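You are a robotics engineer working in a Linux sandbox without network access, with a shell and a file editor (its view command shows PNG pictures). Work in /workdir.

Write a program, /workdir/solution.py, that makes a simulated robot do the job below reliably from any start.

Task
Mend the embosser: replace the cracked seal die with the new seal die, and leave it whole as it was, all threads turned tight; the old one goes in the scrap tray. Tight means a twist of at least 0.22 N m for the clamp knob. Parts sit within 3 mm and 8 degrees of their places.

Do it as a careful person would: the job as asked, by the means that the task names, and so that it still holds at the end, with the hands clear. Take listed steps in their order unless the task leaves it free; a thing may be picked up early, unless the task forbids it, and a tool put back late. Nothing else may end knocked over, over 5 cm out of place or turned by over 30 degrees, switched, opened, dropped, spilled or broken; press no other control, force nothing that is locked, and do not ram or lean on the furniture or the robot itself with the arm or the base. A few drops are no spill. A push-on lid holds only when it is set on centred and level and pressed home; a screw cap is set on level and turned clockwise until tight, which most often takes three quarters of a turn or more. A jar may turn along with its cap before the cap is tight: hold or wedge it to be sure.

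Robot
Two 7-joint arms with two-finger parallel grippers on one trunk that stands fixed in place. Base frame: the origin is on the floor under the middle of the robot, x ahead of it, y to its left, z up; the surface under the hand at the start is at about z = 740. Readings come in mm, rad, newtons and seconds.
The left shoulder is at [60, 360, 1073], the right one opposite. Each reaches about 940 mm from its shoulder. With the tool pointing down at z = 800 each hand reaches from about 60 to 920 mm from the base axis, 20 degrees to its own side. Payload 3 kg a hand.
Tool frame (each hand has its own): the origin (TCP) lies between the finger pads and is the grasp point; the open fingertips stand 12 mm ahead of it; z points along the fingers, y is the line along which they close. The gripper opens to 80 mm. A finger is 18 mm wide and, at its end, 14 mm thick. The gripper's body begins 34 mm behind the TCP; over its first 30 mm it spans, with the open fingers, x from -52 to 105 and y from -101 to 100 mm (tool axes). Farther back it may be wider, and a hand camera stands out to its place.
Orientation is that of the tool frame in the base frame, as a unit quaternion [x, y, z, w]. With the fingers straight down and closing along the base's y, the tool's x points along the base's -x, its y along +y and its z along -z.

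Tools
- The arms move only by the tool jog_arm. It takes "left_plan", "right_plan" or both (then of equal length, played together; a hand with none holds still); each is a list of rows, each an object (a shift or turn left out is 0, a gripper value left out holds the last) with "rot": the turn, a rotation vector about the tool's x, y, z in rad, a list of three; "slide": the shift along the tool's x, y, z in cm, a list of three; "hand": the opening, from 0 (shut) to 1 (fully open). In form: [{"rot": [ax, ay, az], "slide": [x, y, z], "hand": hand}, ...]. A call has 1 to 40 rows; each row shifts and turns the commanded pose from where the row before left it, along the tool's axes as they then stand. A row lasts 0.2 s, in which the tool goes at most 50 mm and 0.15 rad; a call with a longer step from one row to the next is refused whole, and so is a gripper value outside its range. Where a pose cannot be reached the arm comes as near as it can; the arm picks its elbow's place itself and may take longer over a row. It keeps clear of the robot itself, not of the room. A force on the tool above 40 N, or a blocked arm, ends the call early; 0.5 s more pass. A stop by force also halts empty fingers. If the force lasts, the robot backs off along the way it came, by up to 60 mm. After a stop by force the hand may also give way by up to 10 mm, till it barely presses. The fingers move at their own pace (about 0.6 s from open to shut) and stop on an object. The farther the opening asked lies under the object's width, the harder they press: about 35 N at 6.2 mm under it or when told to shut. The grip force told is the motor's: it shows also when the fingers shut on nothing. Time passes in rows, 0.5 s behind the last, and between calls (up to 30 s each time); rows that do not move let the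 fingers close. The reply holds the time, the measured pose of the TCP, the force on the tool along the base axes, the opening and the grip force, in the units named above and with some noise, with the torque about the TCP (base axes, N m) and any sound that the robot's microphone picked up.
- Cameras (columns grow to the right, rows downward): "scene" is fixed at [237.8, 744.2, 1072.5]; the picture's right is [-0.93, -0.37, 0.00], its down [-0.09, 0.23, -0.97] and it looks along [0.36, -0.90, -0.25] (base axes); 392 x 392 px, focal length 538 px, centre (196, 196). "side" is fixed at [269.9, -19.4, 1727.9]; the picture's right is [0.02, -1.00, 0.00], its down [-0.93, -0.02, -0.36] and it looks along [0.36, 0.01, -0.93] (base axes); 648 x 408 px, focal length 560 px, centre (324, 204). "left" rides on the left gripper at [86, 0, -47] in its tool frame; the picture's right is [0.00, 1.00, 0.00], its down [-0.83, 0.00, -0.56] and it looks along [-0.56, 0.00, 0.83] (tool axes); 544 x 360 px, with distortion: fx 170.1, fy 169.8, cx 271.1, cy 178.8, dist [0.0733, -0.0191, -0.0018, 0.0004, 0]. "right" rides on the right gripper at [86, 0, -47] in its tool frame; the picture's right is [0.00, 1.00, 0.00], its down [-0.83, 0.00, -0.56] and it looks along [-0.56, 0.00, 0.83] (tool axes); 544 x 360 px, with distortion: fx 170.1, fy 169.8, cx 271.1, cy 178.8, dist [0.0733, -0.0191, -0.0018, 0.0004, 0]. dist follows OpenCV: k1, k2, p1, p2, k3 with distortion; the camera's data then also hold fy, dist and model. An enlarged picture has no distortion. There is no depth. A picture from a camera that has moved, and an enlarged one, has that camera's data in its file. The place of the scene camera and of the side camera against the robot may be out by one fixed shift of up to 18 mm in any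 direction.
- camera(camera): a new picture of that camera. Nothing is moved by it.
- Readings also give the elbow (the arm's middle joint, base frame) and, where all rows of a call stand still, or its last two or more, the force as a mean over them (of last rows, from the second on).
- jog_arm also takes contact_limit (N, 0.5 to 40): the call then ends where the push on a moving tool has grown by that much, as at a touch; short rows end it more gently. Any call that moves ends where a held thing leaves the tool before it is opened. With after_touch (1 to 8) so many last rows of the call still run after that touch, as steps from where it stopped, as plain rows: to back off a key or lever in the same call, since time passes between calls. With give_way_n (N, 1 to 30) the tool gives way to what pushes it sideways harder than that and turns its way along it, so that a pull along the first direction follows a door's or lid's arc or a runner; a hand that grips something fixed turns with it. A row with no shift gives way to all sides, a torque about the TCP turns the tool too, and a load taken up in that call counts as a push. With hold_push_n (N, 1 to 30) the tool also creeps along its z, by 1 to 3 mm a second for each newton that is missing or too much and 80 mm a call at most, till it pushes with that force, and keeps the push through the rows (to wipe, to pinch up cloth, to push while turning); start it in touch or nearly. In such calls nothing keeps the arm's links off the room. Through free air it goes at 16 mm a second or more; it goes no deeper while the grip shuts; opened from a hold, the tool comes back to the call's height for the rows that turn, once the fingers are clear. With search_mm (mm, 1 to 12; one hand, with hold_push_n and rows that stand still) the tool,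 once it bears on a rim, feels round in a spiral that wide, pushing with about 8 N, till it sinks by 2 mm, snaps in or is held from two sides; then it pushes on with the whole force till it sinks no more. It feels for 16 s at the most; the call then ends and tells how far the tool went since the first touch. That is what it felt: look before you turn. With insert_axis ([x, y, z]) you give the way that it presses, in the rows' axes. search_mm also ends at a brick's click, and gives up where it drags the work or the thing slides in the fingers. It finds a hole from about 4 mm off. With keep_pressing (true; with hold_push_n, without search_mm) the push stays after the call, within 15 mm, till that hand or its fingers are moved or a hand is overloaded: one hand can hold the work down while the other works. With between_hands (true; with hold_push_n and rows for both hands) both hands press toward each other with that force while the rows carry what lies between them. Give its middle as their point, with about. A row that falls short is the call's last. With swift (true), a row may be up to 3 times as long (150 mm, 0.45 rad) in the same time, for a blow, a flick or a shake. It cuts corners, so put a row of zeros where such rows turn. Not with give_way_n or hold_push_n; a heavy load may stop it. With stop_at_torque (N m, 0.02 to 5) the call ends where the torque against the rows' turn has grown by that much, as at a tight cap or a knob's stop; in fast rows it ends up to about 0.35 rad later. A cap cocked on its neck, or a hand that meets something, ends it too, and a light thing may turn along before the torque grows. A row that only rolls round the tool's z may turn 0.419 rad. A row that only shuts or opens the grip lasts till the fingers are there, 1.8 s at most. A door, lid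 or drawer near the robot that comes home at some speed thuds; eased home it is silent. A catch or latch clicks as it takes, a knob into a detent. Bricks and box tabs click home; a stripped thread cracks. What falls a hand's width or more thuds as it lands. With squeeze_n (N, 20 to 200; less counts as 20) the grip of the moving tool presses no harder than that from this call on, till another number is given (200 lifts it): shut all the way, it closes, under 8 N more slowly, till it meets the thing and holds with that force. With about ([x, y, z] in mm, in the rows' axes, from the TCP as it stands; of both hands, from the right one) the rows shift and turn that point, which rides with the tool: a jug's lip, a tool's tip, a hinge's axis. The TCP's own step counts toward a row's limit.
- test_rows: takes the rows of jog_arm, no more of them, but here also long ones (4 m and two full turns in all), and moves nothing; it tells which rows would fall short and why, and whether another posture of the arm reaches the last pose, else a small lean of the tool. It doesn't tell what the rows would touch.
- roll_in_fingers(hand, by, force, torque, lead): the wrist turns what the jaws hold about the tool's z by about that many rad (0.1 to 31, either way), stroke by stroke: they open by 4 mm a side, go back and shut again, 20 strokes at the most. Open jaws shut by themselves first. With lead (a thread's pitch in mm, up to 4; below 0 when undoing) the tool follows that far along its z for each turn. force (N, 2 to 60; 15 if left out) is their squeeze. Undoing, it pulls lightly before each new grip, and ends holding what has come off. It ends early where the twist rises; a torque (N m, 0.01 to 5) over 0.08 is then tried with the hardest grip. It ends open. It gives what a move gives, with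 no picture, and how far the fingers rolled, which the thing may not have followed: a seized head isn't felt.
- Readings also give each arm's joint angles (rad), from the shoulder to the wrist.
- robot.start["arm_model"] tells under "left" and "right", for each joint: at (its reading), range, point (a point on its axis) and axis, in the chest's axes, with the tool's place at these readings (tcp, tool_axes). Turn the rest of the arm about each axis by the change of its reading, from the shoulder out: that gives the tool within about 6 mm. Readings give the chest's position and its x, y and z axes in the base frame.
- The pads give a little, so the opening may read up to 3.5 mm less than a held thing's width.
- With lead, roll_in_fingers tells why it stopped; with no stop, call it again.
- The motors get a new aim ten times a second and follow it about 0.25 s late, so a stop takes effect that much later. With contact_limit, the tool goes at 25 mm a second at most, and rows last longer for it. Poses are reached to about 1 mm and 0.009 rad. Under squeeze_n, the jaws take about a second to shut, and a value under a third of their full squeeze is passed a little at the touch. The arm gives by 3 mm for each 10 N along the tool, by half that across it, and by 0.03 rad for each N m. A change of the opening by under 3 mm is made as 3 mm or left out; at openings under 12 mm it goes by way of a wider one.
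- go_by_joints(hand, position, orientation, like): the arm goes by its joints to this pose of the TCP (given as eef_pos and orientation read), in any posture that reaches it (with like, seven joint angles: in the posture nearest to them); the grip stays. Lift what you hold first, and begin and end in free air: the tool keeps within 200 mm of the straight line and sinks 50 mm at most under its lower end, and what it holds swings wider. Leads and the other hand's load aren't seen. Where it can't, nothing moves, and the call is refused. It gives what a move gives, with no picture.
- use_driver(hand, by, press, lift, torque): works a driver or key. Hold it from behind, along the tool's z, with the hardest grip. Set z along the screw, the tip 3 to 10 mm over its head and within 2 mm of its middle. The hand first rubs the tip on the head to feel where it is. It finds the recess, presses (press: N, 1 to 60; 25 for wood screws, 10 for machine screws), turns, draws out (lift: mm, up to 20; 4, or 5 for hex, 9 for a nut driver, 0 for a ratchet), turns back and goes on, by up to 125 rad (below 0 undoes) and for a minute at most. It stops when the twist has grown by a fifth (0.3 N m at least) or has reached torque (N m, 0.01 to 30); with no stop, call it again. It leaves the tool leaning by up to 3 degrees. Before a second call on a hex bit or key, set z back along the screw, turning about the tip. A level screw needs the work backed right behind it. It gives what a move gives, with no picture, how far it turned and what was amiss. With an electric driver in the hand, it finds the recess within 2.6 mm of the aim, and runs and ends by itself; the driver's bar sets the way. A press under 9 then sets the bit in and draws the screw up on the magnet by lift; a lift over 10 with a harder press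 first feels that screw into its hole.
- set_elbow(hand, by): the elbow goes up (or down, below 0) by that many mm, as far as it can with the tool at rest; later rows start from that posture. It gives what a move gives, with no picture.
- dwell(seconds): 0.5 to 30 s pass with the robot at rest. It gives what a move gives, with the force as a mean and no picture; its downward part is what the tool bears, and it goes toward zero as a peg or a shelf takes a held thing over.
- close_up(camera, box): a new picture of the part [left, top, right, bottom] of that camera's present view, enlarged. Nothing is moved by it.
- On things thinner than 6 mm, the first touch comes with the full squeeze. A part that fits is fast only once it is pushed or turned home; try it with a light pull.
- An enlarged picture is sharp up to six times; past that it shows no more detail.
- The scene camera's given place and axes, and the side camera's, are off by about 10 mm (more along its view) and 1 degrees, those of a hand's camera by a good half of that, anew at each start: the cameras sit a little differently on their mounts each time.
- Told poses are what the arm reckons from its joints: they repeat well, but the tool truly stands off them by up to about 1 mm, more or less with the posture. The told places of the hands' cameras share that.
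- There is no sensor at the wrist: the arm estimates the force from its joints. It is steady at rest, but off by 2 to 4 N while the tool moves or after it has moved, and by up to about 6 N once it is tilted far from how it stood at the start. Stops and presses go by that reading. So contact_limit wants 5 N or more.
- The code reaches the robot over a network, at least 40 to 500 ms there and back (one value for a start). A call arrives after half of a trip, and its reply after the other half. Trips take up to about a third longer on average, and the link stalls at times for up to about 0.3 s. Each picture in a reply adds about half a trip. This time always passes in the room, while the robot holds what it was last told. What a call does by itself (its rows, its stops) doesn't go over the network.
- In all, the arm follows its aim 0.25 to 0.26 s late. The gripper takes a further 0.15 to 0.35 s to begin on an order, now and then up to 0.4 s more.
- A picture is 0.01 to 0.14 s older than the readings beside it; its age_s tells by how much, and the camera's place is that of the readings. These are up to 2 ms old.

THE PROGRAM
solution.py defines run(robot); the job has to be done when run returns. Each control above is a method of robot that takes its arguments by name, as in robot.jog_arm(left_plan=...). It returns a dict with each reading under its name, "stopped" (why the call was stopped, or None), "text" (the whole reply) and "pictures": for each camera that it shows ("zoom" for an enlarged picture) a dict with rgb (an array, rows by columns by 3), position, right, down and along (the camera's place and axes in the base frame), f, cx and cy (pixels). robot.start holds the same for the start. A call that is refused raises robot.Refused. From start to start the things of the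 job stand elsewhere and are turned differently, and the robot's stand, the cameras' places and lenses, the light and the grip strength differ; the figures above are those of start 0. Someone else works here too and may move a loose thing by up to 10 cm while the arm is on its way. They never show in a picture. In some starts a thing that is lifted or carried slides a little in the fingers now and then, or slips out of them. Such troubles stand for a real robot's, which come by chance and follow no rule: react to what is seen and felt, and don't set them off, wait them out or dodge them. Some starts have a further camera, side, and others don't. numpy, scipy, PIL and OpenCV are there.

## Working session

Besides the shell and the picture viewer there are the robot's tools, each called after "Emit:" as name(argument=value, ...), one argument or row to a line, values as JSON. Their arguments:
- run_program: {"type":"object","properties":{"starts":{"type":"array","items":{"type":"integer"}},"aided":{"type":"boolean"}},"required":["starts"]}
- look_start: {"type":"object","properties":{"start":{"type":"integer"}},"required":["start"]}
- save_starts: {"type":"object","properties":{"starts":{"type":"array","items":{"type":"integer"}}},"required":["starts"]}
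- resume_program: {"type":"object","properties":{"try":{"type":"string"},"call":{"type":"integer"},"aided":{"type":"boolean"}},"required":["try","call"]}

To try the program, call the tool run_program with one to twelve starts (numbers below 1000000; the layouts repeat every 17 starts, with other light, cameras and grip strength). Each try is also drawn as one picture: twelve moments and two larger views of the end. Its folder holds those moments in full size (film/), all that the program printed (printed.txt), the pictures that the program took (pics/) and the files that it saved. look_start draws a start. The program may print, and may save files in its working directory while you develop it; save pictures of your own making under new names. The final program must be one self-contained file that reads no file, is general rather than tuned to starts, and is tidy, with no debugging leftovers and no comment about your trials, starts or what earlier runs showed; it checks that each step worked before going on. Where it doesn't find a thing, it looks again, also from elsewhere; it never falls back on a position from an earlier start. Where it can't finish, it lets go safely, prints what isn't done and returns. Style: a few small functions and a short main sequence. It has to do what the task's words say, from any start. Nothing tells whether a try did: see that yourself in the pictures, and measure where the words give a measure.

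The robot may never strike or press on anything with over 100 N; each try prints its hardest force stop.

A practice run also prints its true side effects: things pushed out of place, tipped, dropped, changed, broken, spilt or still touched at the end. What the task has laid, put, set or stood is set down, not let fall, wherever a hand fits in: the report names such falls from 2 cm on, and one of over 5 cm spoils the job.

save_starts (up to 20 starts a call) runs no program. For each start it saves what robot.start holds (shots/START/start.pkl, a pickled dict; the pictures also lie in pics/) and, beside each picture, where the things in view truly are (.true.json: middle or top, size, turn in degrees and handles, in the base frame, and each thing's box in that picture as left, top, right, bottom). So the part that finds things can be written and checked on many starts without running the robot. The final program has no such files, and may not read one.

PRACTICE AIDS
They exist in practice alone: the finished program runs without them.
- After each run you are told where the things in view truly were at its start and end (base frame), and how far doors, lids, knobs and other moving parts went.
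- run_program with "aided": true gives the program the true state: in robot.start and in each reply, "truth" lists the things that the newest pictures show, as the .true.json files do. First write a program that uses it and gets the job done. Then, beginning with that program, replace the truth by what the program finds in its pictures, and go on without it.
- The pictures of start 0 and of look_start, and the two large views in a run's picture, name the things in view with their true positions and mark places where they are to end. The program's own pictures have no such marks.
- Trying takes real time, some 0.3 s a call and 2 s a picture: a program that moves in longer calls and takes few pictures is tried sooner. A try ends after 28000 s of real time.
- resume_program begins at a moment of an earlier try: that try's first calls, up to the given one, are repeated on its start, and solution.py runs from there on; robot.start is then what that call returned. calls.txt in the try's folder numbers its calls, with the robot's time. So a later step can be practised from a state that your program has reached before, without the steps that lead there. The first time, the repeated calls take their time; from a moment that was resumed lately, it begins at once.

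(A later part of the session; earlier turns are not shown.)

```bash
cd /workdir && ls && ls dev && cat dev/build.sh && wc -l dev/a_geom.py dev/b_vision.py dev/c_move.py dev/d_task.py && cat dev/a_geom.py
```

```text
__pycache__
dev
pics
runs
shots
solution.py
start0
a_geom.py
b_vision.py
build.sh
c_move.py
clean.py
col.py
d_task.py
dims.py
dims2.py
e1.py
e2.py
e3.py
e4.py
e5.py
e6.py
e7.py
e8.py
ev.sh
feat.py
final_034.py
ld.py
lg.sh
lib0.py
mont.py
sub.py
t_cal.py
t_cal0.py
t_exam.py
t_hand.py
t_load.py
t_load2.py
t_ov.py
t_plan.py
t_plan2.py
t_spot.py
t_survey.py
t_tone.py
v1
y_drop.py
z_dev.py
cd /workdir; cat dev/a_geom.py dev/b_vision.py dev/c_move.py dev/d_task.py > dev/clean.py
if [ "$1" = clean ]; then cp dev/clean.py solution.py; else cat dev/clean.py dev/z_dev.py $1 > solution.py; fi
python3 -m py_compile solution.py; date
  195 dev/a_geom.py
  189 dev/b_vision.py
  225 dev/c_move.py
  506 dev/d_task.py
 1115 total
"""Mend the embosser: knob off, head off, cracked die to the tray, new die in, head on, knob tight.

Things are found with the hand cameras by fitting their outlines. Lengths are in mm, angles in rad,
and poses are 4 x 4 matrices in the base frame.
"""
from collections import namedtuple
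from contextlib import suppress
from functools import cache
from itertools import product

import cv2
import numpy as np
from numpy.linalg import inv, norm
from scipy.ndimage import map_coordinates
from scipy.spatial import ConvexHull
from scipy.spatial.transform import Rotation

TABLE_Z = 740.0
SIDE = {"left": 1, "right": -1}
DOWN = np.diag([-1.0, 1.0, -1.0, 1.0])
QUARTER = np.pi / 2
THREAD_PITCH, THREAD_LENGTH, TIGHT_TORQUE = 1.25, 7.0, 0.35
TRIES = 12


class Mishap(Exception):
    """A step did not work; it may be tried again."""


class Failure(Exception):
    """A step cannot be done."""


# ---------------------------------------------------------------- poses

def rigid(shift, turn):
    pose = np.eye(4)
    pose[:3, :3], pose[:3, 3] = turn.as_matrix(), shift
    return pose


def frame(x=0.0, y=0.0, z=0.0, yaw=0.0, tilt=0.0, roll=0.0):
    return rigid([x, y, z], Rotation.from_euler("ZYX", [yaw, tilt, roll]))


def screw(six):
    return rigid(six[:3], Rotation.from_rotvec(six[3:]))


def apply(pose, points):
    return points @ pose[:3, :3].T + pose[:3, 3]


def raised(pose, by):
    pose = pose.copy()
    pose[2, 3] += by
    return pose


def wrap(angle):
    return (angle + np.pi) % (2 * np.pi) - np.pi


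def heading(pose):
    return np.arctan2(-pose[0, 1], pose[1, 1])


def lean(pose):
    """The angle between the pose's z axis and straight up."""
    return np.arccos(np.clip(pose[2, 2], -1, 1))


def apart(a, b):
    """Distance and angle between two poses."""
    return norm(a[:3, 3] - b[:3, 3]), Rotation.from_matrix(a[:3, :3].T @ b[:3, :3]).magnitude()


def turns(count):
    return np.arange(count) * 2 * np.pi / count


# ---------------------------------------------------------------- shapes: lists of (corners of a convex solid, colour)

TABLE, RED, BRASS, BRONZE, BLACK, GREY, STEEL, FACE = range(8)


def disc(radius, x=0.0, y=0.0, corners=24):
    angles = turns(corners) + np.pi / corners
    return np.c_[x + radius * np.cos(angles), y + radius * np.sin(angles)]


def oblong(half_x, half_y, x=0.0, cut=0.0):
    return np.array([[x + i * (half_x - a), j * (half_y - cut + a)] for i, j, a in product((-1, 1), (-1, 1), (0, cut))])


def prism(outline, *heights):
    return np.vstack([np.c_[outline, np.full(len(outline), z)] for z in heights])


def chamfered(outline, height, by):
    inner = outline - by * np.sign(outline - outline.mean(0))
    return np.r_[prism(outline, by, height - by), prism(inner, 0, height)]


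def placed(shape, pose):
    return [(apply(pose, corners), colour) for corners, colour in shape]


def corners_of(shape):
    return np.vstack([corners for corners, _ in shape])


def middle(points):
    return (points.min(0) + points.max(0)) / 2


def along(polygon, sides, step):
    """Evenly spaced points on a closed polygon whose sides have these lengths, and the side of each."""
    way = np.r_[0, np.cumsum(sides)]
    steps = np.arange(step / 2, way[-1], step)
    points = [np.interp(steps, way, np.r_[axis, axis[0]]) for axis in polygon.T]
    return np.array(points).T, np.searchsorted(way, steps) - 1


def rims(shape):
    """Points along the level edges of an upright shape."""
    points = []
    for corners, _ in shape:
        for z in np.unique(corners[:, 2]):
            level = corners[corners[:, 2] == z]
            level = level[ConvexHull(level[:, :2]).vertices]
            points.append(along(level, norm(np.roll(level, -1, 0) - level, axis=1), 8)[0])
    return np.vstack(points)


def hovering(points, solids):
    """How far the lowest of the points is above the table or the solids under it."""
    floor = np.full(len(points), TABLE_Z)
    for corners, _ in solids:
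        sides = ConvexHull(corners[:, :2]).equations
        over = (points[:, :2] @ sides[:, :2].T + sides[:, 2] < 0).all(1)
        floor[over] = np.maximum(floor[over], corners[:, 2].max())
    return (points[:, 2] - floor).min()


DIE, DIE_HEIGHT, ENGRAVED_RING = np.maximum(disc(20.7, corners=48), [-15.8, -np.inf]), 15.2, 14.3
DOME = np.vstack([prism(disc(17.9 * np.cos(a), -40), 71.8 + 9.2 * np.sin(a)) for a in np.linspace(-1.4, 1.4, 11)])
# The first solid of each shape is the one that is looked for in a wide view.
SHAPES = {
    "base": [(chamfered(oblong(76.8, 41.4, -2.6, 2.4), 19.6, 2.4), RED),
             (prism(oblong(11.8, 63.7), 0, 3.7), RED),
             (prism(disc(5.3, 0, 54), 6.9), STEEL), (prism(disc(5.3, 0, -54), 6.9), STEEL),
             (prism(disc(28.7, -40), 25.3), STEEL),
             (prism(disc(22.6, 40), 20, 40), RED),
             (prism(oblong(8.05, 8.05, 40), 40, 64, 85.5), STEEL), (prism(disc(4.1, 40), 87, 103), STEEL)],
    "head": [(DOME, BLACK),
             (prism(disc(20.1, -40), 0, 9), BRASS),
             (prism(oblong(24, 13.6), 22.2, 47.1), RED),
             (chamfered(oblong(17.6, 17.6, 40, 1.8), 49.2, 1.8), RED),
             (prism(oblong(8.05, 8.05, 40), 49.3), BLACK),
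             (prism(disc(17.6, -40), 17.7, 51), RED)],
    "knob": [(np.vstack([prism(disc(radius, corners=8), z)
                         for radius, z in ((12.3, 6), (18.7, 9.3), (18.7, 22.6), (17.4, 23.8))]), BLACK),
             (prism(disc(12.3, corners=8), 0, 6), BLACK)],
    "old die": [(prism(DIE, 5.2, DIE_HEIGHT), BRONZE), (prism(DIE, 0, 5.2), BRONZE)],
    "new die": [(prism(DIE, 5.2, DIE_HEIGHT - 0.1), BRASS), (prism(DIE, 0, 5.2), BRASS),
                (prism(DIE, DIE_HEIGHT), FACE)],
    "tray": [(prism(oblong(50.1, 65.1, cut=6.5), 0, 26.6), GREY)],
}
RIMS = {name: rims(shape) for name, shape in SHAPES.items()}
HOME = {"old die": frame(-40, 0, 20), "new die": frame(-40, 0, 20), "head": frame(0, 0, 40),
        "knob": frame(40, 0, 90, np.pi / 8)}

# The ways in which a part can lie, as (quarter turns from upright, attitude).
UPRIGHT, UPSIDE_DOWN = (0, frame()), (2, frame(tilt=np.pi))
ON_EDGE = [(1, frame(tilt=-QUARTER)), (1.2, frame(tilt=QUARTER))]
RESTS = {"old die": [UPRIGHT, *ON_EDGE], "new die": [UPRIGHT, *ON_EDGE, UPSIDE_DOWN],
         "knob": [UPRIGHT, *ON_EDGE, (1.4, frame(tilt=1.0)), UPSIDE_DOWN],
         "head": [UPRIGHT, (1, frame(roll=QUARTER)), (1, frame(roll=-QUARTER))]}

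# The fingers close on a centre, with the TCP that far back from it. A part's first grip is the one for fitting it.
Grip = namedtuple("Grip", "width centre back yaws roll", defaults=[None, 0, (), 0])
DIE_GRIPS = [Grip(41, (0, 0, 7.6), 11.4, [yaw for yaw in turns(24) if abs(np.cos(yaw)) > 0.7]),
             Grip(41, (0, 0, 7.6), 13.5, [0, np.pi]), Grip(36.5, (2.5, 0, 7.6), 11.4, [-QUARTER, QUARTER])]
GRIPS = {"old die": DIE_GRIPS, "new die": DIE_GRIPS,
         "knob": [Grip(35, (0, 0, 16), 3, turns(8)), Grip(35, (0, 0, 16), 10.5, turns(8))],
         "head": [Grip(28, (6, 0, 35), 7, [np.pi]), Grip(28, (6, 0, 35), 9, [0]),
                  Grip(25, (4, 0, 34.6), 3, [0, np.pi], QUARTER)]}
DOME_GRIP = Grip(36, (-40, 0, 71.8), 4, [-QUARTER, QUARTER])


def standing(name, attitude, z=TABLE_Z):
    """The pose that has the thing's middle over the origin and its lowest point at this height."""
    points = apply(attitude, RIMS[name])
    return frame(*-middle(points)[:2], z - points[:, 2].min()) @ attitude
```

```bash
cd /workdir && cat dev/c_move.py
```

```text
# ---------------------------------------------------------------- moving

MAP_X, MAP_Y = np.meshgrid(np.arange(200, 1100, 10.0), np.arange(-700, 700, 10.0), indexing="ij")
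MAP = np.dstack([MAP_X, MAP_Y, np.full_like(MAP_X, TABLE_Z)])
Hold = namedtuple("Hold", "name grip inside")


def tool_pose(readings, hand):
    return rigid(readings[hand + "_eef_pos"], Rotation.from_quat(readings[hand + "_orientation"]))


def shoulder(hand):
    return np.array([60.0, 360.0 * SIDE[hand], 1073.0])


def twist(hand, pose):
    """How far the last wrist joint would stand from the middle of its range."""
    x, y, _ = pose[:3, 3] - shoulder(hand)
    return wrap(heading(pose) - np.arctan2(y, x) + 0.865 * SIDE[hand])


def strain(hand, pose):
    """0 for an easy pose, more for a slanted one or near the arm's limits, infinite beyond them."""
    back = shoulder(hand) - pose[:3, 3] + 207 * pose[:3, 2]
    depth = back @ pose[:3, 2]
    stretch = np.hypot(depth, norm(back - depth * pose[:3, 2]) - 88)
    slant = np.pi - lean(pose)
    turned = abs(twist(hand, pose)) + slant
    if not 380 < stretch < 714 or turned > 2.72:
        return np.inf
    return max(0, stretch - 670) / 12 + max(0, turned - 2.2) * 3 + 6 * slant


def gripper(opening):
    """Boxes (low corner, high corner) round the fingers, body, wrist and camera, in the tool frame."""
    return np.array([[[-10, -opening / 2 - 15, -8], [10, -opening / 2, 12]],
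                     [[-10, opening / 2, -8], [10, opening / 2 + 15, 12]],
                     [[-11, -opening / 2 - 27, -34], [11, -opening / 2, -8]],
                     [[-11, opening / 2, -34], [11, opening / 2 + 27, -8]],
                     [[-22, -103, -60], [22, 103, -34]],
                     [[-31, -105, -108], [31, 105, -60]],
                     [[-53, -18, -108], [108, 18, -42]],
                     [[-45, -105, -165], [45, 105, -108]],
                     [[-110, -110, -330], [110, 110, -165]]])


def bottom(pose, boxes):
    """The height of the lowest corner of the boxes that ride with this pose."""
    return pose[2, 3] + (boxes * pose[2, :3]).min(1).sum(1).min()


def gap(pose, boxes, points):
    """The least distance from the points to the boxes that ride with this pose."""
    local = apply(inv(pose), points[norm(points[:, :2] - (pose[:2, 3] - 170 * pose[:2, 2]), axis=1) < 260])[:, None]
    outside = np.maximum(0, np.maximum(boxes[:, 0] - local, local - boxes[:, 1]))
    return np.sqrt((outside ** 2).sum(2).min(initial=1e4))


def between(hand, start, goal, step):
    """Poses along the straight way, turning the way round that the wrist allows."""
    turn = wrap(heading(goal) - heading(start))
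    turn -= 2 * np.pi * np.round((turn - twist(hand, goal) + twist(hand, start)) / (2 * np.pi))
    tip = Rotation.from_matrix((inv(start) @ frame(yaw=-turn) @ goal)[:3, :3]).as_rotvec()
    shift = goal[:3, 3] - start[:3, 3]
    count = int(max(norm(shift) / step, (abs(turn) + norm(tip)) / 0.14)) + 1
    return [rigid(start[:3, 3] + t * shift, Rotation.from_rotvec([0, 0, t * turn])
                  * Rotation.from_matrix(start[:3, :3]) * Rotation.from_rotvec(t * tip))
            for t in np.linspace(0, 1, count + 1)]


class Cell:
    """The robot, with one hand at work at a time, and what it has learnt about the table."""

    def __init__(self, robot):
        self.robot, self.readings = robot, dict(robot.start)
        self.hand, self.held = None, None
        self.mounts = {hand: np.zeros(6) for hand in SIDE}
        self.base, self.bases = None, {}
        self.fitted, self.loose, self.fallen = {"old die", "head", "knob"}, {}, set()
        self.bare = np.zeros(MAP_X.shape, bool)
        self.setbacks, self.chance, self.beyond = 0, np.random.default_rng(0), []

    def call(self, control, **arguments):
        """Use one of the robot's controls, and notice if the held thing is gone after it."""
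        try:
            reply = getattr(self.robot, control)(**arguments)
        except self.robot.Refused as refusal:
            raise Mishap(f"the robot refused a call: {refusal}") from refusal
        self.readings.update(reply)
        if self.held and (self.opening() < self.held.grip.width - 7 or "left the tool" in (reply.get("stopped") or "")):
            name, pose, self.held = self.held.name, self.tool() @ self.held.inside, None
            self.lose(name, raised(pose, -max(0, hovering(apply(pose, RIMS[name]), self.solids()))))
            raise Mishap(f"the {name} slipped out of the fingers")
        return reply

    def jog(self, rows, **options):
        return self.call("jog_arm", **{self.hand + "_plan": rows}, **options)

    def tool(self):
        return tool_pose(self.readings, self.hand)

    def opening(self):
        return self.readings[self.hand + "_opening"]

    def whim(self):
        """A random cost after setbacks, so that a failed choice is not simply repeated."""
        return self.chance.random() * min(max(self.setbacks - 1, 0), 3)

    def balked(self, hand, pose):
        """Whether this arm has fallen short of a pose like this one."""
        return any(arm == hand and np.less(apart(goal, pose), (150, 0.3)).all() for arm, goal in self.beyond)

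    def pose(self, name):
        if name == "base":
            return self.base
        return self.base @ HOME[name] if name in self.fitted else self.loose[name]

    def lose(self, name, pose):
        """Note that the thing is somewhere near this pose and may lie any way up."""
        self.loose[name] = pose
        self.fitted.discard(name)
        self.fallen.add(name)

    def points(self, name):
        return apply(self.pose(name), RIMS[name])

    def known(self, without=None):
        names = list(self.loose) + (["base", *sorted(self.fitted)] if self.base is not None else [])
        return [name for name in names if name != without]

    def solids(self, without=None):
        """The solids of the known things but for the tray, which hides and bears little."""
        return [solid for name in self.known(without) if name != "tray"
                for solid in placed(SHAPES[name], self.pose(name))]

    def assembly(self):
        return SHAPES["base"] + [solid for name in sorted(self.fitted) for solid in placed(SHAPES[name], HOME[name])]

    def obstacles(self, without=None):
        """Points on the known things, and on a steep slope that rises over all that was never seen as bare table."""
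        height = np.minimum(21 * cv2.distanceTransform(np.uint8(~self.bare), cv2.DIST_L2, 3), 300)
        slope = (height > 25) & (height < 300)
        return np.vstack([MAP[slope] + height[slope, None] * [0, 0, 1], *map(self.points, self.known(without))])

    def follow(self, goal, step, **options):
        """Send the rows of the straight way to the goal; True where a force ended them."""
        path = between(self.hand, self.tool(), goal, step)
        steps = [inv(a) @ b for a, b in zip(path, path[1:])]
        rows = [{"slide": (s[:3, 3] / 10).tolist(), "rot": Rotation.from_matrix(s[:3, :3]).as_rotvec().tolist()}
                for s in steps]
        return any("force" in (self.jog(rows[first:first + 40], **options)["stopped"] or "")
                   for first in range(0, len(rows), 40))

    def move(self, goal, step=40):
        """Go straight to the goal through free air."""
        for _ in range(2):
            if self.follow(goal, step):
                raise Mishap("the arm met something on its way")
            distance, angle = apart(self.tool(), goal)
            if distance < 6 and angle < 0.08:
                return
            self.call("set_elbow", hand=self.hand, by=300)
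        self.beyond.append((self.hand, goal))
        raise Mishap("the arm stopped short of its goal")

    def feel(self, goal, force):
        """Go slowly toward the goal till something is touched: how far above the goal that was."""
        self.follow(goal, 3, contact_limit=force)
        return self.tool()[2, 3] - goal[2, 3]

    def rise(self, height):
        """Go straight up to this height over the table, or as near as the arm comes."""
        if self.tool()[2, 3] < TABLE_Z + height - 5:
            self.follow(raised(self.tool(), TABLE_Z + height - self.tool()[2, 3]), 20)

    def travel(self, goal):
        """Go up, across at the lowest height that clears everything, and down."""
        start, boxes, points = self.tool(), gripper(self.opening()), self.obstacles()
        stops = [goal]
        if self.held:
            load = apply(self.held.inside, RIMS[self.held.name])
            boxes = np.r_[boxes, [[load.min(0), load.max(0)]]]
        if apart(start, goal)[1] > 0.1 or norm((start - goal)[:2, 3]) > 5:
            for z in np.arange(TABLE_Z + 70, TABLE_Z + 400, 10):
                ends = [raised(pose, max(0, z - pose[2, 3])) for pose in (start, goal)]
                if all(min(bottom(pose, boxes) - TABLE_Z, gap(pose, boxes, points)) > 14
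                       for pose in between(self.hand, *ends, 10)):
                    break
            stops = [end for end, own in zip(ends, (start, goal)) if end[2, 3] > own[2, 3] + 1] + stops
        for stop in stops:
            self.move(stop, 25 if self.held else 40)

    def grip(self, opening):
        self.jog([{"hand": min(opening / 80, 1.0)}])

    def stand_back(self):
        self.rise(230)
        self.move(frame(560, 500 * SIDE[self.hand], TABLE_Z + 240) @ DOWN)

    def look(self, points=None, screen=()):
        """A wide view, whose bare table goes on the map, or an enlarged view of these points."""
        mount = self.mounts[self.hand]
        fingers = [(np.array(list(product(*box.T))), BLACK) for box in gripper(self.opening())[:4]]
        screen = placed(fingers, self.tool()) + list(screen)
        if points is None:
            view = View(self.call("camera", camera=self.hand)["pictures"][self.hand], mount, screen)
            table = cv2.erode(np.uint8(view.colours() == TABLE), np.ones((3, 3)), borderValue=0)
            table[int(0.8 * len(table)):] = 0
            self.bare |= cv2.remap(table, np.float32(view.pixels(MAP)), None, cv2.INTER_NEAREST) > 0
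            return view
        wide = self.wide_view()
        pixels = wide.pixels(points)
        half = np.clip((np.ptp(pixels, axis=0) / wide.size).max() * 0.5 + 0.04, 0.12, 0.5) * wide.size
        centre = np.clip(middle(pixels), half, wide.size - half)
        box = np.round(np.r_[centre - half, centre + half]).astype(int).tolist()
        return View(self.call("close_up", camera=self.hand, box=box)["pictures"]["zoom"], mount, screen)

    def wide_view(self):
        """The geometry of the hand's camera as it now stands, without a new picture."""
        start = self.robot.start
        view = View(start["pictures"][self.hand], self.mounts[self.hand])
        view.told = self.tool() @ inv(tool_pose(start, self.hand)) @ view.told
        return view
```

```bash
cd /workdir && cat dev/d_task.py
```

```text
# ---------------------------------------------------------------- finding

FLAT = [6, 6, 0.01, 1e-4, 1e-4, 0.3]
NEARBY = [2, 2, 2, 0.02, 0.02, 0.1]
ANY_WAY = [8, 8, 8, 0.2, 0.2, 0.3]
LOOKOUTS = [(600, 100, 0), (540, 220, 0.3), (640, 250, -1.2), (600, -80, 0.6)]


def could_lie(cell, points, others):
    """Whether a thing with these points would be amid bare table, and neither in the air nor inside another."""
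    row, column = np.maximum((middle(points) - MAP[0, 0])[:2] // 10 - 5, 0).astype(int)
    return (cell.bare[row:row + 11, column:column + 11].sum() > 45
            and hovering(points, others) < 12 and hovering(middle(points)[None], others) > 0)


def spot(cell, view, name, near=(620, 0), within=480, least=0.7):
    """Recognise a thing in a wide view and note its rough pose: its likely poses, none if it is not there."""
    fallen, others = name in cell.fallen, [] if name == "base" else cell.solids(without=name)
    attitudes = [attitude for _, attitude in (RESTS[name] if fallen else [UPRIGHT])]
    yaws = turns(5 if name == "knob" and not fallen else 12 if "die" in name else 24)
    rests = [frame(yaw=yaw) @ standing(name, attitude, TABLE_Z + z)
             for attitude, yaw, z in product(attitudes, yaws, (0, 22, 42, 64, 92) if fallen else (0,))]

    def allowed(pose):
        if not 300 < pose[0, 3] < 960 or norm(pose[:2, 3] - near) > within:
            return False
        return not fallen or could_lie(cell, apply(pose, RIMS[name]), others)

    tray = placed(SHAPES["tray"], cell.loose["tray"]) if "tray" in cell.known(without=name) else []
    found = recognise(view, cell.assembly() if name == "base" else SHAPES[name], rests, allowed, others + tray)
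    if not found or found[0][0] < least:
        return []
    pose = found[0][1]
    if name == "base":
        cell.base = pose
    else:
        cell.loose[name] = pose
    cell.bare |= (abs(MAP - middle(cell.points(name))) < np.ptp(cell.points(name), axis=0) / 2 + 25)[..., :2].all(2)
    here = [guess for _, guess in found if norm(apply(guess, middle(RIMS[name])) - middle(cell.points(name))) < 40]
    return [guess for attitude in attitudes for guess in [g for g in here if g[2, :3] @ attitude[2, :3] > 0.99][:7]]


def survey(cell, names):
    """Look with both hands' cameras from where they stand, and search for what they do not show."""
    missing = set(names)
    for hand in SIDE:
        cell.hand = hand
        view = cell.look()
        missing -= {name for name in names if name in missing and spot(cell, view, name)}
    for name in sorted(missing):
        search(cell, name)


def search(cell, name):
    """Look over the table from one place after another till the thing is seen clearly, or else at all."""
    hands = [cell.hand] if cell.held else sorted(SIDE, key=lambda hand: hand != cell.hand)
    for least, hand, (x, y, yaw) in product((0.8, 0.7), hands, LOOKOUTS):
        use(cell, hand)
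        cell.rise(280)
        cell.move(frame(x, y * SIDE[hand], TABLE_Z + 290, yaw * SIDE[hand], 0.15) @ DOWN)
        if spot(cell, cell.look(), name, least=least):
            return
    raise Failure(f"the {name} could not be found")


def use(cell, hand):
    """Make this the working hand, with its elbow up and the other hand out of its way."""
    cell.hand = "left" if hand == "right" else "right"
    if abs(cell.tool()[1, 3]) < 450:
        cell.stand_back()
    cell.hand, cell.base = hand, cell.bases.get(hand, cell.base)
    if abs(cell.readings[hand + "_joint angles"][2]) > 0.9:
        cell.call("set_elbow", hand=hand, by=300)


def visit(cell, target, yaw, aside=60):
    """Go to a clear pose, turned about like this, that holds the camera over the target or that far short of it."""
    points, boxes, options = cell.obstacles(), gripper(80), []
    for turn, height, back, way in product(turns(12), (100, 140, 180), (30, 60, 90, 120), (0, 50, 100, 150)):
        cost = abs(wrap(turn)) * 1.5 + height / 60 + abs(back - aside) / 25 + way / 20 + cell.whim()
        home = shoulder(cell.hand)[:2] - target[:2]
        pose = frame(*(target[:2] + way * home / norm(home)), target[2] + height, yaw + turn) @ frame(86 - back) @ DOWN
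        options.append((cost + strain(cell.hand, pose), pose))
    for cost, pose in sorted(options, key=lambda option: option[0]):
        if cost < np.inf and gap(pose, boxes, points) > (60 if cell.held or cell.fallen else 25):
            return cell.travel(pose)
    raise Mishap("there is no place to look from")


def calibrate(cell):
    """See the embosser from several sides, to learn both its pose and how this hand's camera sits."""
    views, side = [], -SIDE[cell.hand]
    for yaw, aside in ((-1.0 * side, 30), (0, 90), (1.4 * side, 60), (2.9 * side, 120)):
        visit(cell, cell.base[:3, 3] + [0, 0, 60], yaw, aside)
        if not views:
            wide = cell.look()
            if not cell.bases:
                spot(cell, wide, "base", cell.base[:2, 3], 80)
        views.append(cell.look(apply(cell.base, corners_of(cell.assembly()))))
    seen, base = fit(views, cell.assembly(), cell.base, [8, 8, 0.01, 1e-4, 1e-4, 0.1],
                     (30, 27, 24, 20, 16, 14, 12, 10, 8, 6, 4, 2, 1.5, 1.5), cell.mounts[cell.hand])
    if seen < 0.6:
        cell.mounts[cell.hand][:] = 0
        raise Mishap("the embosser's outline does not fit the pictures")
    cell.base = cell.bases[cell.hand] = base
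    for name in ("new die", "tray"):
        if name in cell.loose and name not in cell.fallen:
            spot(cell, wide, name, cell.loose[name][:2, 3], 50)


def work_with(cell, hand):
    use(cell, hand)
    if hand not in cell.bases:
        calibrate(cell)


def measure(cell, name, yaws=(0,)):
    """Fit a loose thing in an enlarged view from where the hand stands; False if it is not where it was."""
    pose = cell.loose[name]
    load = placed(SHAPES[cell.held.name], cell.tool() @ cell.held.inside) if cell.held else []
    guesses = [pose @ frame(yaw=yaw) for yaw in yaws]
    seen, found = best_fit([cell.look(cell.points(name), load)], SHAPES[name], guesses, FLAT)
    if seen > 0.45:
        cell.loose[name] = found
    return seen > 0.45


def examine(cell, name, guesses):
    """Find out from three sides how a fallen thing lies; False if none of the guesses fits."""
    points, others, views = cell.points(name), cell.solids(without=name), []
    for yaw in (-1.9, 0.2, 2.3) if twist(cell.hand, cell.tool()) < 0 else (2.3, 0.2, -1.9):
        visit(cell, middle(points), heading(cell.tool()) - twist(cell.hand, cell.tool()) + yaw - 0.2, 120)
        views.append(cell.look(points, others))
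    fits = [fit(views, SHAPES[name], guess, ANY_WAY, (12, 9, 7, 5, 4, 3, 2, 1.5, 1.2)) for guess in guesses]
    scores = [seen - 0.03 * min(abs(hovering(apply(pose, RIMS[name]), others)), 5) for seen, pose in fits]
    if max(scores) < 0.52:
        return False
    pose = fits[np.argmax(scores)][1]
    if name == "new die":
        pose = max((pose, pose @ frame(z=DIE_HEIGHT, roll=np.pi)), key=lambda die: engraving(views, die))
    cell.loose[name] = pose
    cell.fallen.discard(name)
    return True


def locate(cell, name):
    """Measure a loose thing from right above it, following it if it has been moved."""
    for attempt in range(4):
        before = cell.points(name)
        if name in RESTS and (attempt > 1 or lean(cell.loose[name]) > 0.1 or before[:, 2].min() > TABLE_Z + 8):
            cell.fallen.add(name)
        fallen = name in cell.fallen
        awkward = {hand: abs(norm((middle(before) - shoulder(hand))[:2]) - 600) for hand in SIDE}
        if fallen and not cell.held and awkward[cell.hand] > 190:
            work_with(cell, min(SIDE, key=awkward.get))
        visit(cell, np.r_[middle(before)[:2], before[:, 2].max() + 50 * fallen], heading(cell.tool()))
        guesses = spot(cell, cell.look(), name, middle(before)[:2], 400 if fallen else 200)
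        if guesses and norm(middle(cell.points(name)) - middle(before)) > 40:
            continue
        yaws = turns(8) if "die" in name else (-0.15, 0, 0.15)
        if guesses and (examine(cell, name, guesses) if fallen else measure(cell, name, yaws)):
            return
        if fallen or not guesses:
            hand = cell.hand
            with suppress(Failure if attempt < 2 else ()):
                search(cell, name)
            use(cell, hand)
    raise Mishap(f"the {name} could not be measured")


def inspect_load(cell):
    """Measure how the held thing now sits in the fingers."""
    name, pose = cell.held.name, cell.tool() @ cell.held.inside
    guesses = [raised(pose, z) @ frame(yaw=yaw)
               for z, yaw in product((0, -3.5, 3.5, -7, -10.5), (0, -0.15, 0.15) if "die" in name else (0,))]
    seen, found = best_fit([cell.look(apply(pose, RIMS[name]))], SHAPES[name], guesses, [2, 2, 2, 0.015, 0.015, 0.1])
    if seen > 0.5:
        cell.held = cell.held._replace(inside=inv(cell.tool()) @ found)


def seated(cell, name):
    """Look whether a part of the embosser sits in its place."""
    pose = cell.pose(name)
    guesses = [pose @ frame(z=z, yaw=yaw) for z, yaw in product((0, 5), (0, -0.26, 0.26) if name == "knob" else (0,))]
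    seen, found = best_fit([cell.look(cell.points(name), cell.solids(without=name))], SHAPES[name], guesses, NEARBY)
    distance, angle = apart(pose, found)
    return seen > 0.45 and (distance < 5 if name == "knob" else distance < 3 and angle < 0.14)


def in_tray(cell, name):
    """Look whether the thing lies in the tray."""
    for thing in (name, "tray"):
        if thing in cell.fallen or not measure(cell, thing):
            locate(cell, thing)
    inside = apply(inv(cell.loose["tray"]), cell.points(name))
    return (abs(inside[:, :2]) < RIMS["tray"][:, :2].max(0)).all() and inside[:, 2].min() < 9


# ---------------------------------------------------------------- planning

LAST_RESORT = 100


@cache
def grasps(name):
    """(cost, grip, tool pose in the thing's frame) for all slants at which the open gripper clears the thing."""
    found = []
    for rank, grip in enumerate(GRIPS[name]):
        for yaw, tilt in product(grip.yaws, turns(48)):
            grasp = frame(*grip.centre, roll=grip.roll) @ frame(yaw=yaw, tilt=tilt) @ frame(z=grip.back) @ DOWN
            if gap(grasp, gripper(grip.width + 10), RIMS[name]) > 0.5:
                found.append((2 * rank + (1.5 * abs(wrap(2 * yaw)) if "die" in name else 0), grip, grasp))
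    return found


def pinches(name, pose):
    """Like grasps, but from straight above however the thing lies: the last resort where it is hemmed in."""
    points, found = apply(pose, RIMS[name]), []
    for yaw in turns(24):
        tool = frame(*middle(points)[:2], max(middle(points)[2], points[:, 2].min() + 13.5), yaw) @ DOWN
        width = 2 * abs(apply(inv(tool), points)[:, 1]).max()
        if width < 60 and gap(tool, gripper(width + 10), points) > 0.5:
            found.append((LAST_RESORT, Grip(width), inv(pose) @ tool))
    return found


def effort(hand, pose, grip, points, floor):
    """The cost of having the fingers at this pose, over this floor: the arm's strain and the want of room."""
    boxes = gripper(grip.width + 10)
    if pose[2, 2] > -0.55 or bottom(pose, boxes) < floor + 1 or strain(hand, pose) == np.inf:
        return np.inf
    points = points[points[:, 2] > bottom(pose, boxes) + 2]
    room = gap(pose, boxes, points)
    if room < 3 or gap(pose, gripper(grip.width - 6)[:4], points) < 2:
        return np.inf
    return strain(hand, pose) + max(0, 25 - room) / 4


def plan(cell, name, where, hands, least):
    """The cheapest (hand, grip, tool pose on the thing, goal) that takes the thing there for less than least."""
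    points = cell.obstacles(without=name)
    if cell.held:
        picks = [(0, cell.hand, cell.held.grip, inv(cell.held.inside))]
    else:
        pose, floor = cell.pose(name), cell.points(name)[:, 2].min()
        picks = [(cost + effort(hand, pose @ grasp, grip, points, floor) + 0.5 * (hand != cell.hand) + cell.whim()
                  + LAST_RESORT * cell.balked(hand, pose @ grasp), hand, grip, grasp)
                 for hand, (cost, grip, grasp) in product(hands, grasps(name) + pinches(name, pose))]
    if where == "embosser" or name in cell.fitted:
        picks = [pick for pick in picks if pick[2] is GRIPS[name][0] and lean(pick[3]) > np.pi - 0.08]
    goals = [(cost, goal, apply(goal, RIMS[name])[:, 2].min())
             for cost, goal in sorted(targets(cell, name, where), key=lambda goal: goal[0])]
    best = None
    for pick_cost, hand, grip, grasp in sorted(picks, key=lambda pick: pick[0]):
        for goal_cost, goal, floor in goals:
            if pick_cost + goal_cost >= least:
                break
            cost = pick_cost + goal_cost + effort(hand, goal @ grasp, grip, points, floor)
            if cost < least:
                least, best = cost, (hand, grip, grasp, goal)
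    return best


def resting_places(cell, name):
    """Roomy places on the table, with costs that favour those within both hands' easy reach, and standing upright."""
    points, places = cell.obstacles(without=name)[::2, :2], []
    now = cell.tool() @ cell.held.inside if cell.held else cell.pose(name)
    roomy, nearest = (75, 440) if lean(now) < 0.5 else (180, 500)
    for place in MAP[::3, ::3][cell.bare[::3, ::3]]:
        reach = np.array([norm((place - shoulder(hand))[:2]) for hand in SIDE])
        room = norm(points - place[:2], axis=1).min() - RIMS[name][:, 0].max()
        if room > 35 and place[0] > 420 and reach.min() > nearest and reach.max() < 900:
            cost = (norm((place - now[:3, 3])[:2]) / 200 + max(0, roomy - room) / 10 + cell.whim()
                    + np.maximum(0, abs(reach - 630) - 110).sum() / 30)
            places.append((cost, frame(*place[:2], 0, heading(cell.base))))
    liked = 2 * cell.whim()
    rests = [(30 * rank + 20 * abs(tilt) + abs(wrap(yaw - liked)), standing(name, frame(yaw=yaw, tilt=tilt) @ attitude))
             for (rank, attitude), tilt, yaw in product(RESTS[name], (0, -0.26, 0.26), turns(8))]
    return [(cost + extra, place @ rest) for (cost, place), (extra, rest)
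            in product(sorted(places, key=lambda place: place[0])[:40], rests)]


def targets(cell, name, where):
    """(cost, pose) for each way in which the thing may end on the table, in the tray or in the embosser."""
    if where == "table":
        return resting_places(cell, name)
    if where == "tray":
        return [(np.hypot(x, y) / 12, cell.loose["tray"] @ frame(x, y, 4, yaw))
                for x, y, yaw in product((-14, 0, 14), (-24, -12, 0, 12, 24), turns(12))]
    if name == "knob":
        return [(0, cell.base @ HOME[name] @ frame(z=THREAD_LENGTH, yaw=yaw)) for yaw in turns(16)]
    return [(0, cell.base @ HOME[name])]


def route(cell, name, where, hands):
    """Plan to take the thing there in one go or, failing that, to a better place or attitude on the table."""
    for place, limit in ((where, LAST_RESORT), ("table", np.inf)):
        best = plan(cell, name, place, hands, limit)
        if best:
            return place, *best
    raise Mishap(f"the {name} cannot be reached")


# ---------------------------------------------------------------- handling

def seize(cell, name, grip, grasp):
    """Look at the thing once more from just above, go down round it and shut the fingers."""
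    cell.grip(grip.width + 11)
    cell.travel(cell.pose(name) @ grasp @ frame(z=-60 if name == "head" else -35))
    if name in cell.loose and not measure(cell, name):
        raise Mishap(f"the {name} has been moved")
    pose = cell.pose(name)
    cell.move(pose @ grasp @ frame(z=-22), 15)
    if cell.feel(pose @ grasp, 7) > 3:
        raise Mishap(f"the fingers met something over the {name}")
    if name == "knob" and apart(pose, cell.base @ HOME[name])[0] < 12:
        unscrew(cell)
        pose = cell.tool() @ inv(grasp)
    cell.grip(0)
    if grip.centre is None:
        grip = Grip(max(cell.opening(), 15))
    if abs(cell.opening() - grip.width) > 4:
        raise Mishap(f"the fingers did not close on the {name}")
    cell.held = Hold(name, grip, inv(cell.tool()) @ pose)
    cell.fitted.discard(name)
    cell.loose.pop(name, None)


def roll_up(cell):
    """Stand the head up from its side by leading its dome over its lower edge; False where there is no room."""
    lying, points = cell.loose["head"], cell.obstacles(without="head")
    way, options = -np.sign(lying[2, 1]), []
    edge = frame(y=19 * way)
    poses = [lying @ edge @ frame(roll=way * angle) @ inv(edge) for angle in np.linspace(0, lean(lying), 9)]
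    domes = [apply(pose, np.array(DOME_GRIP.centre)) for pose in poses]
    for hand, yaw in product(SIDE, DOME_GRIP.yaws):
        yaw += np.arctan2(lying[1, 0], lying[0, 0])
        tools = [frame(*dome, yaw) @ frame(z=DOME_GRIP.back) @ DOWN for dome in domes]
        cost = max(effort(hand, tool, DOME_GRIP, points, TABLE_Z) for tool in tools) + (hand != cell.hand)
        options.append((cost, hand, tools))
    cost, hand, tools = min(options, key=lambda option: option[0])
    if cost == np.inf or gap(poses[-1], np.array([[RIMS["head"].min(0), RIMS["head"].max(0)]]), points) < 15:
        return False
    work_with(cell, hand)
    seize(cell, "head", DOME_GRIP, inv(lying) @ tools[0])
    shift = cell.tool() - tools[0]
    for tool, pose in zip(tools[1:], poses[1:]):
        cell.held = cell.held._replace(inside=inv(tool) @ pose)
        cell.move(raised(frame(*shift[:2, 3]) @ tool, 1.5), 4)
    let_go(cell, cell.tool() @ cell.held.inside)
    cell.move(raised(cell.tool(), 60), 15)
    cell.lose("head", cell.pose("head"))
    return True


def pick(cell, name, where):
    """Take the thing up with the hand and the grip that suit where it is to go."""
    located = name in cell.fallen or lean(cell.pose(name)) > 0.1
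    if located:
        locate(cell, name)
    if name == "head" and abs(cell.pose(name)[2, 1]) > 0.95 and roll_up(cell):
        locate(cell, name)
    work_with(cell, route(cell, name, where, SIDE)[1])
    if where == "tray":
        locate(cell, "tray")
    if name in cell.loose and not located:
        locate(cell, name)
    seize(cell, name, *route(cell, name, where, [cell.hand])[2:4])
    pose = cell.tool() @ cell.held.inside
    on_post = name == "head" and norm((pose - cell.base)[:2, 3]) < 10
    cell.move(raised(cell.tool(), cell.base[2, 3] + 115 - pose[2, 3] if on_post else 20), 6)


def let_go(cell, pose):
    """Open the fingers from the held thing, which stays at this pose."""
    held, cell.held = cell.held, None
    cell.loose[held.name] = pose
    cell.grip(held.grip.width + 11)


def unscrew(cell):
    """Turn the knob off its stud, squeezing harder if it takes long; the fingers end holding it."""
    for force in (30, 30, 30, 30, 45, 60, 60):
        reply = cell.call("roll_in_fingers", hand=cell.hand, by=-31, lead=-THREAD_PITCH, force=force)
        if "come off" in (reply["stopped"] or ""):
            return
        if cell.opening() < 25:
            break
    raise Mishap("the knob did not come off")


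def tighten(cell, knob):
    """Centre the open fingers on the knob and turn it down till the wrist feels the torque."""
    grip, drawn_in = GRIPS["knob"][0], 0.0
    cell.move(frame(*apply(knob, np.array(grip.centre)) + [0, 0, grip.back], heading(cell.tool())) @ DOWN, 3)
    for _ in range(4):
        reply = cell.call("roll_in_fingers", hand=cell.hand, by=31, lead=THREAD_PITCH, force=15, torque=TIGHT_TORQUE)
        drawn_in += reply["fingers rolled"] / (2 * np.pi) * THREAD_PITCH
        if "rose to the torque" in (reply["stopped"] or ""):
            if drawn_in < THREAD_LENGTH - 1.5:
                raise Mishap("the knob jammed before it was down")
            return
    raise Mishap("the knob did not get tight")


def sink(cell, name, goal):
    """Lower the held part into its fit, feeling for the opening where it lands on a rim."""
    for _ in range(4):
        if cell.feel(raised(cell.tool(), goal[2, 3] - 3 - cell.tool()[2, 3]), 5) < 5.5:
            return
        cell.jog([{}] * 5, hold_push_n={"head": 2, "knob": 5}.get(name, 8), search_mm=3)
    raise Mishap(f"the {name} did not go into its place")


def set_down(cell, name, place, grasp, goal):
    """Carry the held thing over its goal, see how it hangs, lower it till it bears and let go."""
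    rim = {"head": 64, "knob": 7}.get(name, 6) if place == "embosser" else 24 if place == "tray" else 0
    cell.travel(raised(goal @ grasp, rim + 20))
    if place == "tray":
        before = cell.loose["tray"]
        if not measure(cell, "tray") or apart(before, cell.loose["tray"])[0] > 6:
            locate(cell, "tray")
            raise Mishap("the tray has been moved")
    inspect_load(cell)
    tool = goal @ inv(cell.held.inside)
    cell.move(raised(tool, rim + 6), 8)
    if place == "embosser":
        sink(cell, name, tool)
    elif cell.feel(raised(tool, -0.5), 6) > 6:
        cell.bare &= norm(MAP[..., :2] - goal[:2, 3], axis=2) > 25
        raise Mishap(f"the {name} met something on the way down")
    let_go(cell, frame(*(cell.tool() @ cell.held.inside - goal)[:2, 3]) @ goal)


def put(cell, name, where):
    """Set the held thing down and look at it; True if it is now where it was meant to go."""
    place, _, _, grasp, goal = route(cell, name, where, [cell.hand])
    set_down(cell, name, place, grasp, goal)
    if place == "embosser":
        pose = cell.loose.pop(name)
        cell.fitted.add(name)
        if name == "knob":
            tighten(cell, pose)
    cell.move(raised(cell.tool(), 60), 15)
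    if lean(goal) > 0.1 or lean(cell.tool()) < np.pi - 0.5:
        cell.lose(name, cell.pose(name))
        if place == "table":
            return False
    if not {"embosser": seated, "tray": in_tray, "table": measure}[place](cell, name):
        cell.lose(name, cell.pose(name))
        raise Mishap(f"the {name} is not where it was put")
    return place == where


def bring(cell, name, where):
    """Take a part to the table, the tray or its place in the embosser, by way of the table where need be."""
    troubled = False
    for attempt in range(TRIES):
        cell.setbacks = attempt
        try:
            if troubled and not cell.held:
                cell.grip(max(cell.opening(), GRIPS[name][0].width + 11))
                cell.rise(160)
                if where == "tray" and attempt > 3 and name in cell.loose and in_tray(cell, name):
                    return
            regrip = cell.held and attempt % 2 == 0
            if not cell.held:
                pick(cell, name, where)
            troubled = False
            if put(cell, name, "table" if regrip else where) and (where == "table" or not regrip):
                return
        except Mishap as mishap:
            print("Trying again:", mishap)
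            troubled = True
    raise Failure(f"the {name} could not be brought to the {where}")


def withdraw(cell):
    """Set down what is still held and take the hand clear."""
    with suppress(Mishap, Failure):
        if cell.held:
            put(cell, cell.held.name, "table")
    with suppress(Mishap):
        if cell.held:
            cell.feel(raised(cell.tool(), TABLE_Z + 13 - cell.tool()[2, 3]), 6)
            let_go(cell, cell.tool() @ cell.held.inside)
        cell.stand_back()


STEPS = [("knob", "table"), ("head", "table"), ("old die", "tray"),
         ("new die", "embosser"), ("head", "embosser"), ("knob", "embosser")]


def run(robot):
    cell, steps = Cell(robot), list(STEPS)
    try:
        survey(cell, ["base", "tray", "new die"])
        while steps:
            bring(cell, *steps[0])
            steps.pop(0)
        print("The embosser is mended.")
    except (Mishap, Failure) as trouble:
        print(f"Stopped: {trouble}. Not done:", ", ".join(f"{name} to the {where}" for name, where in steps))
    withdraw(cell)
```

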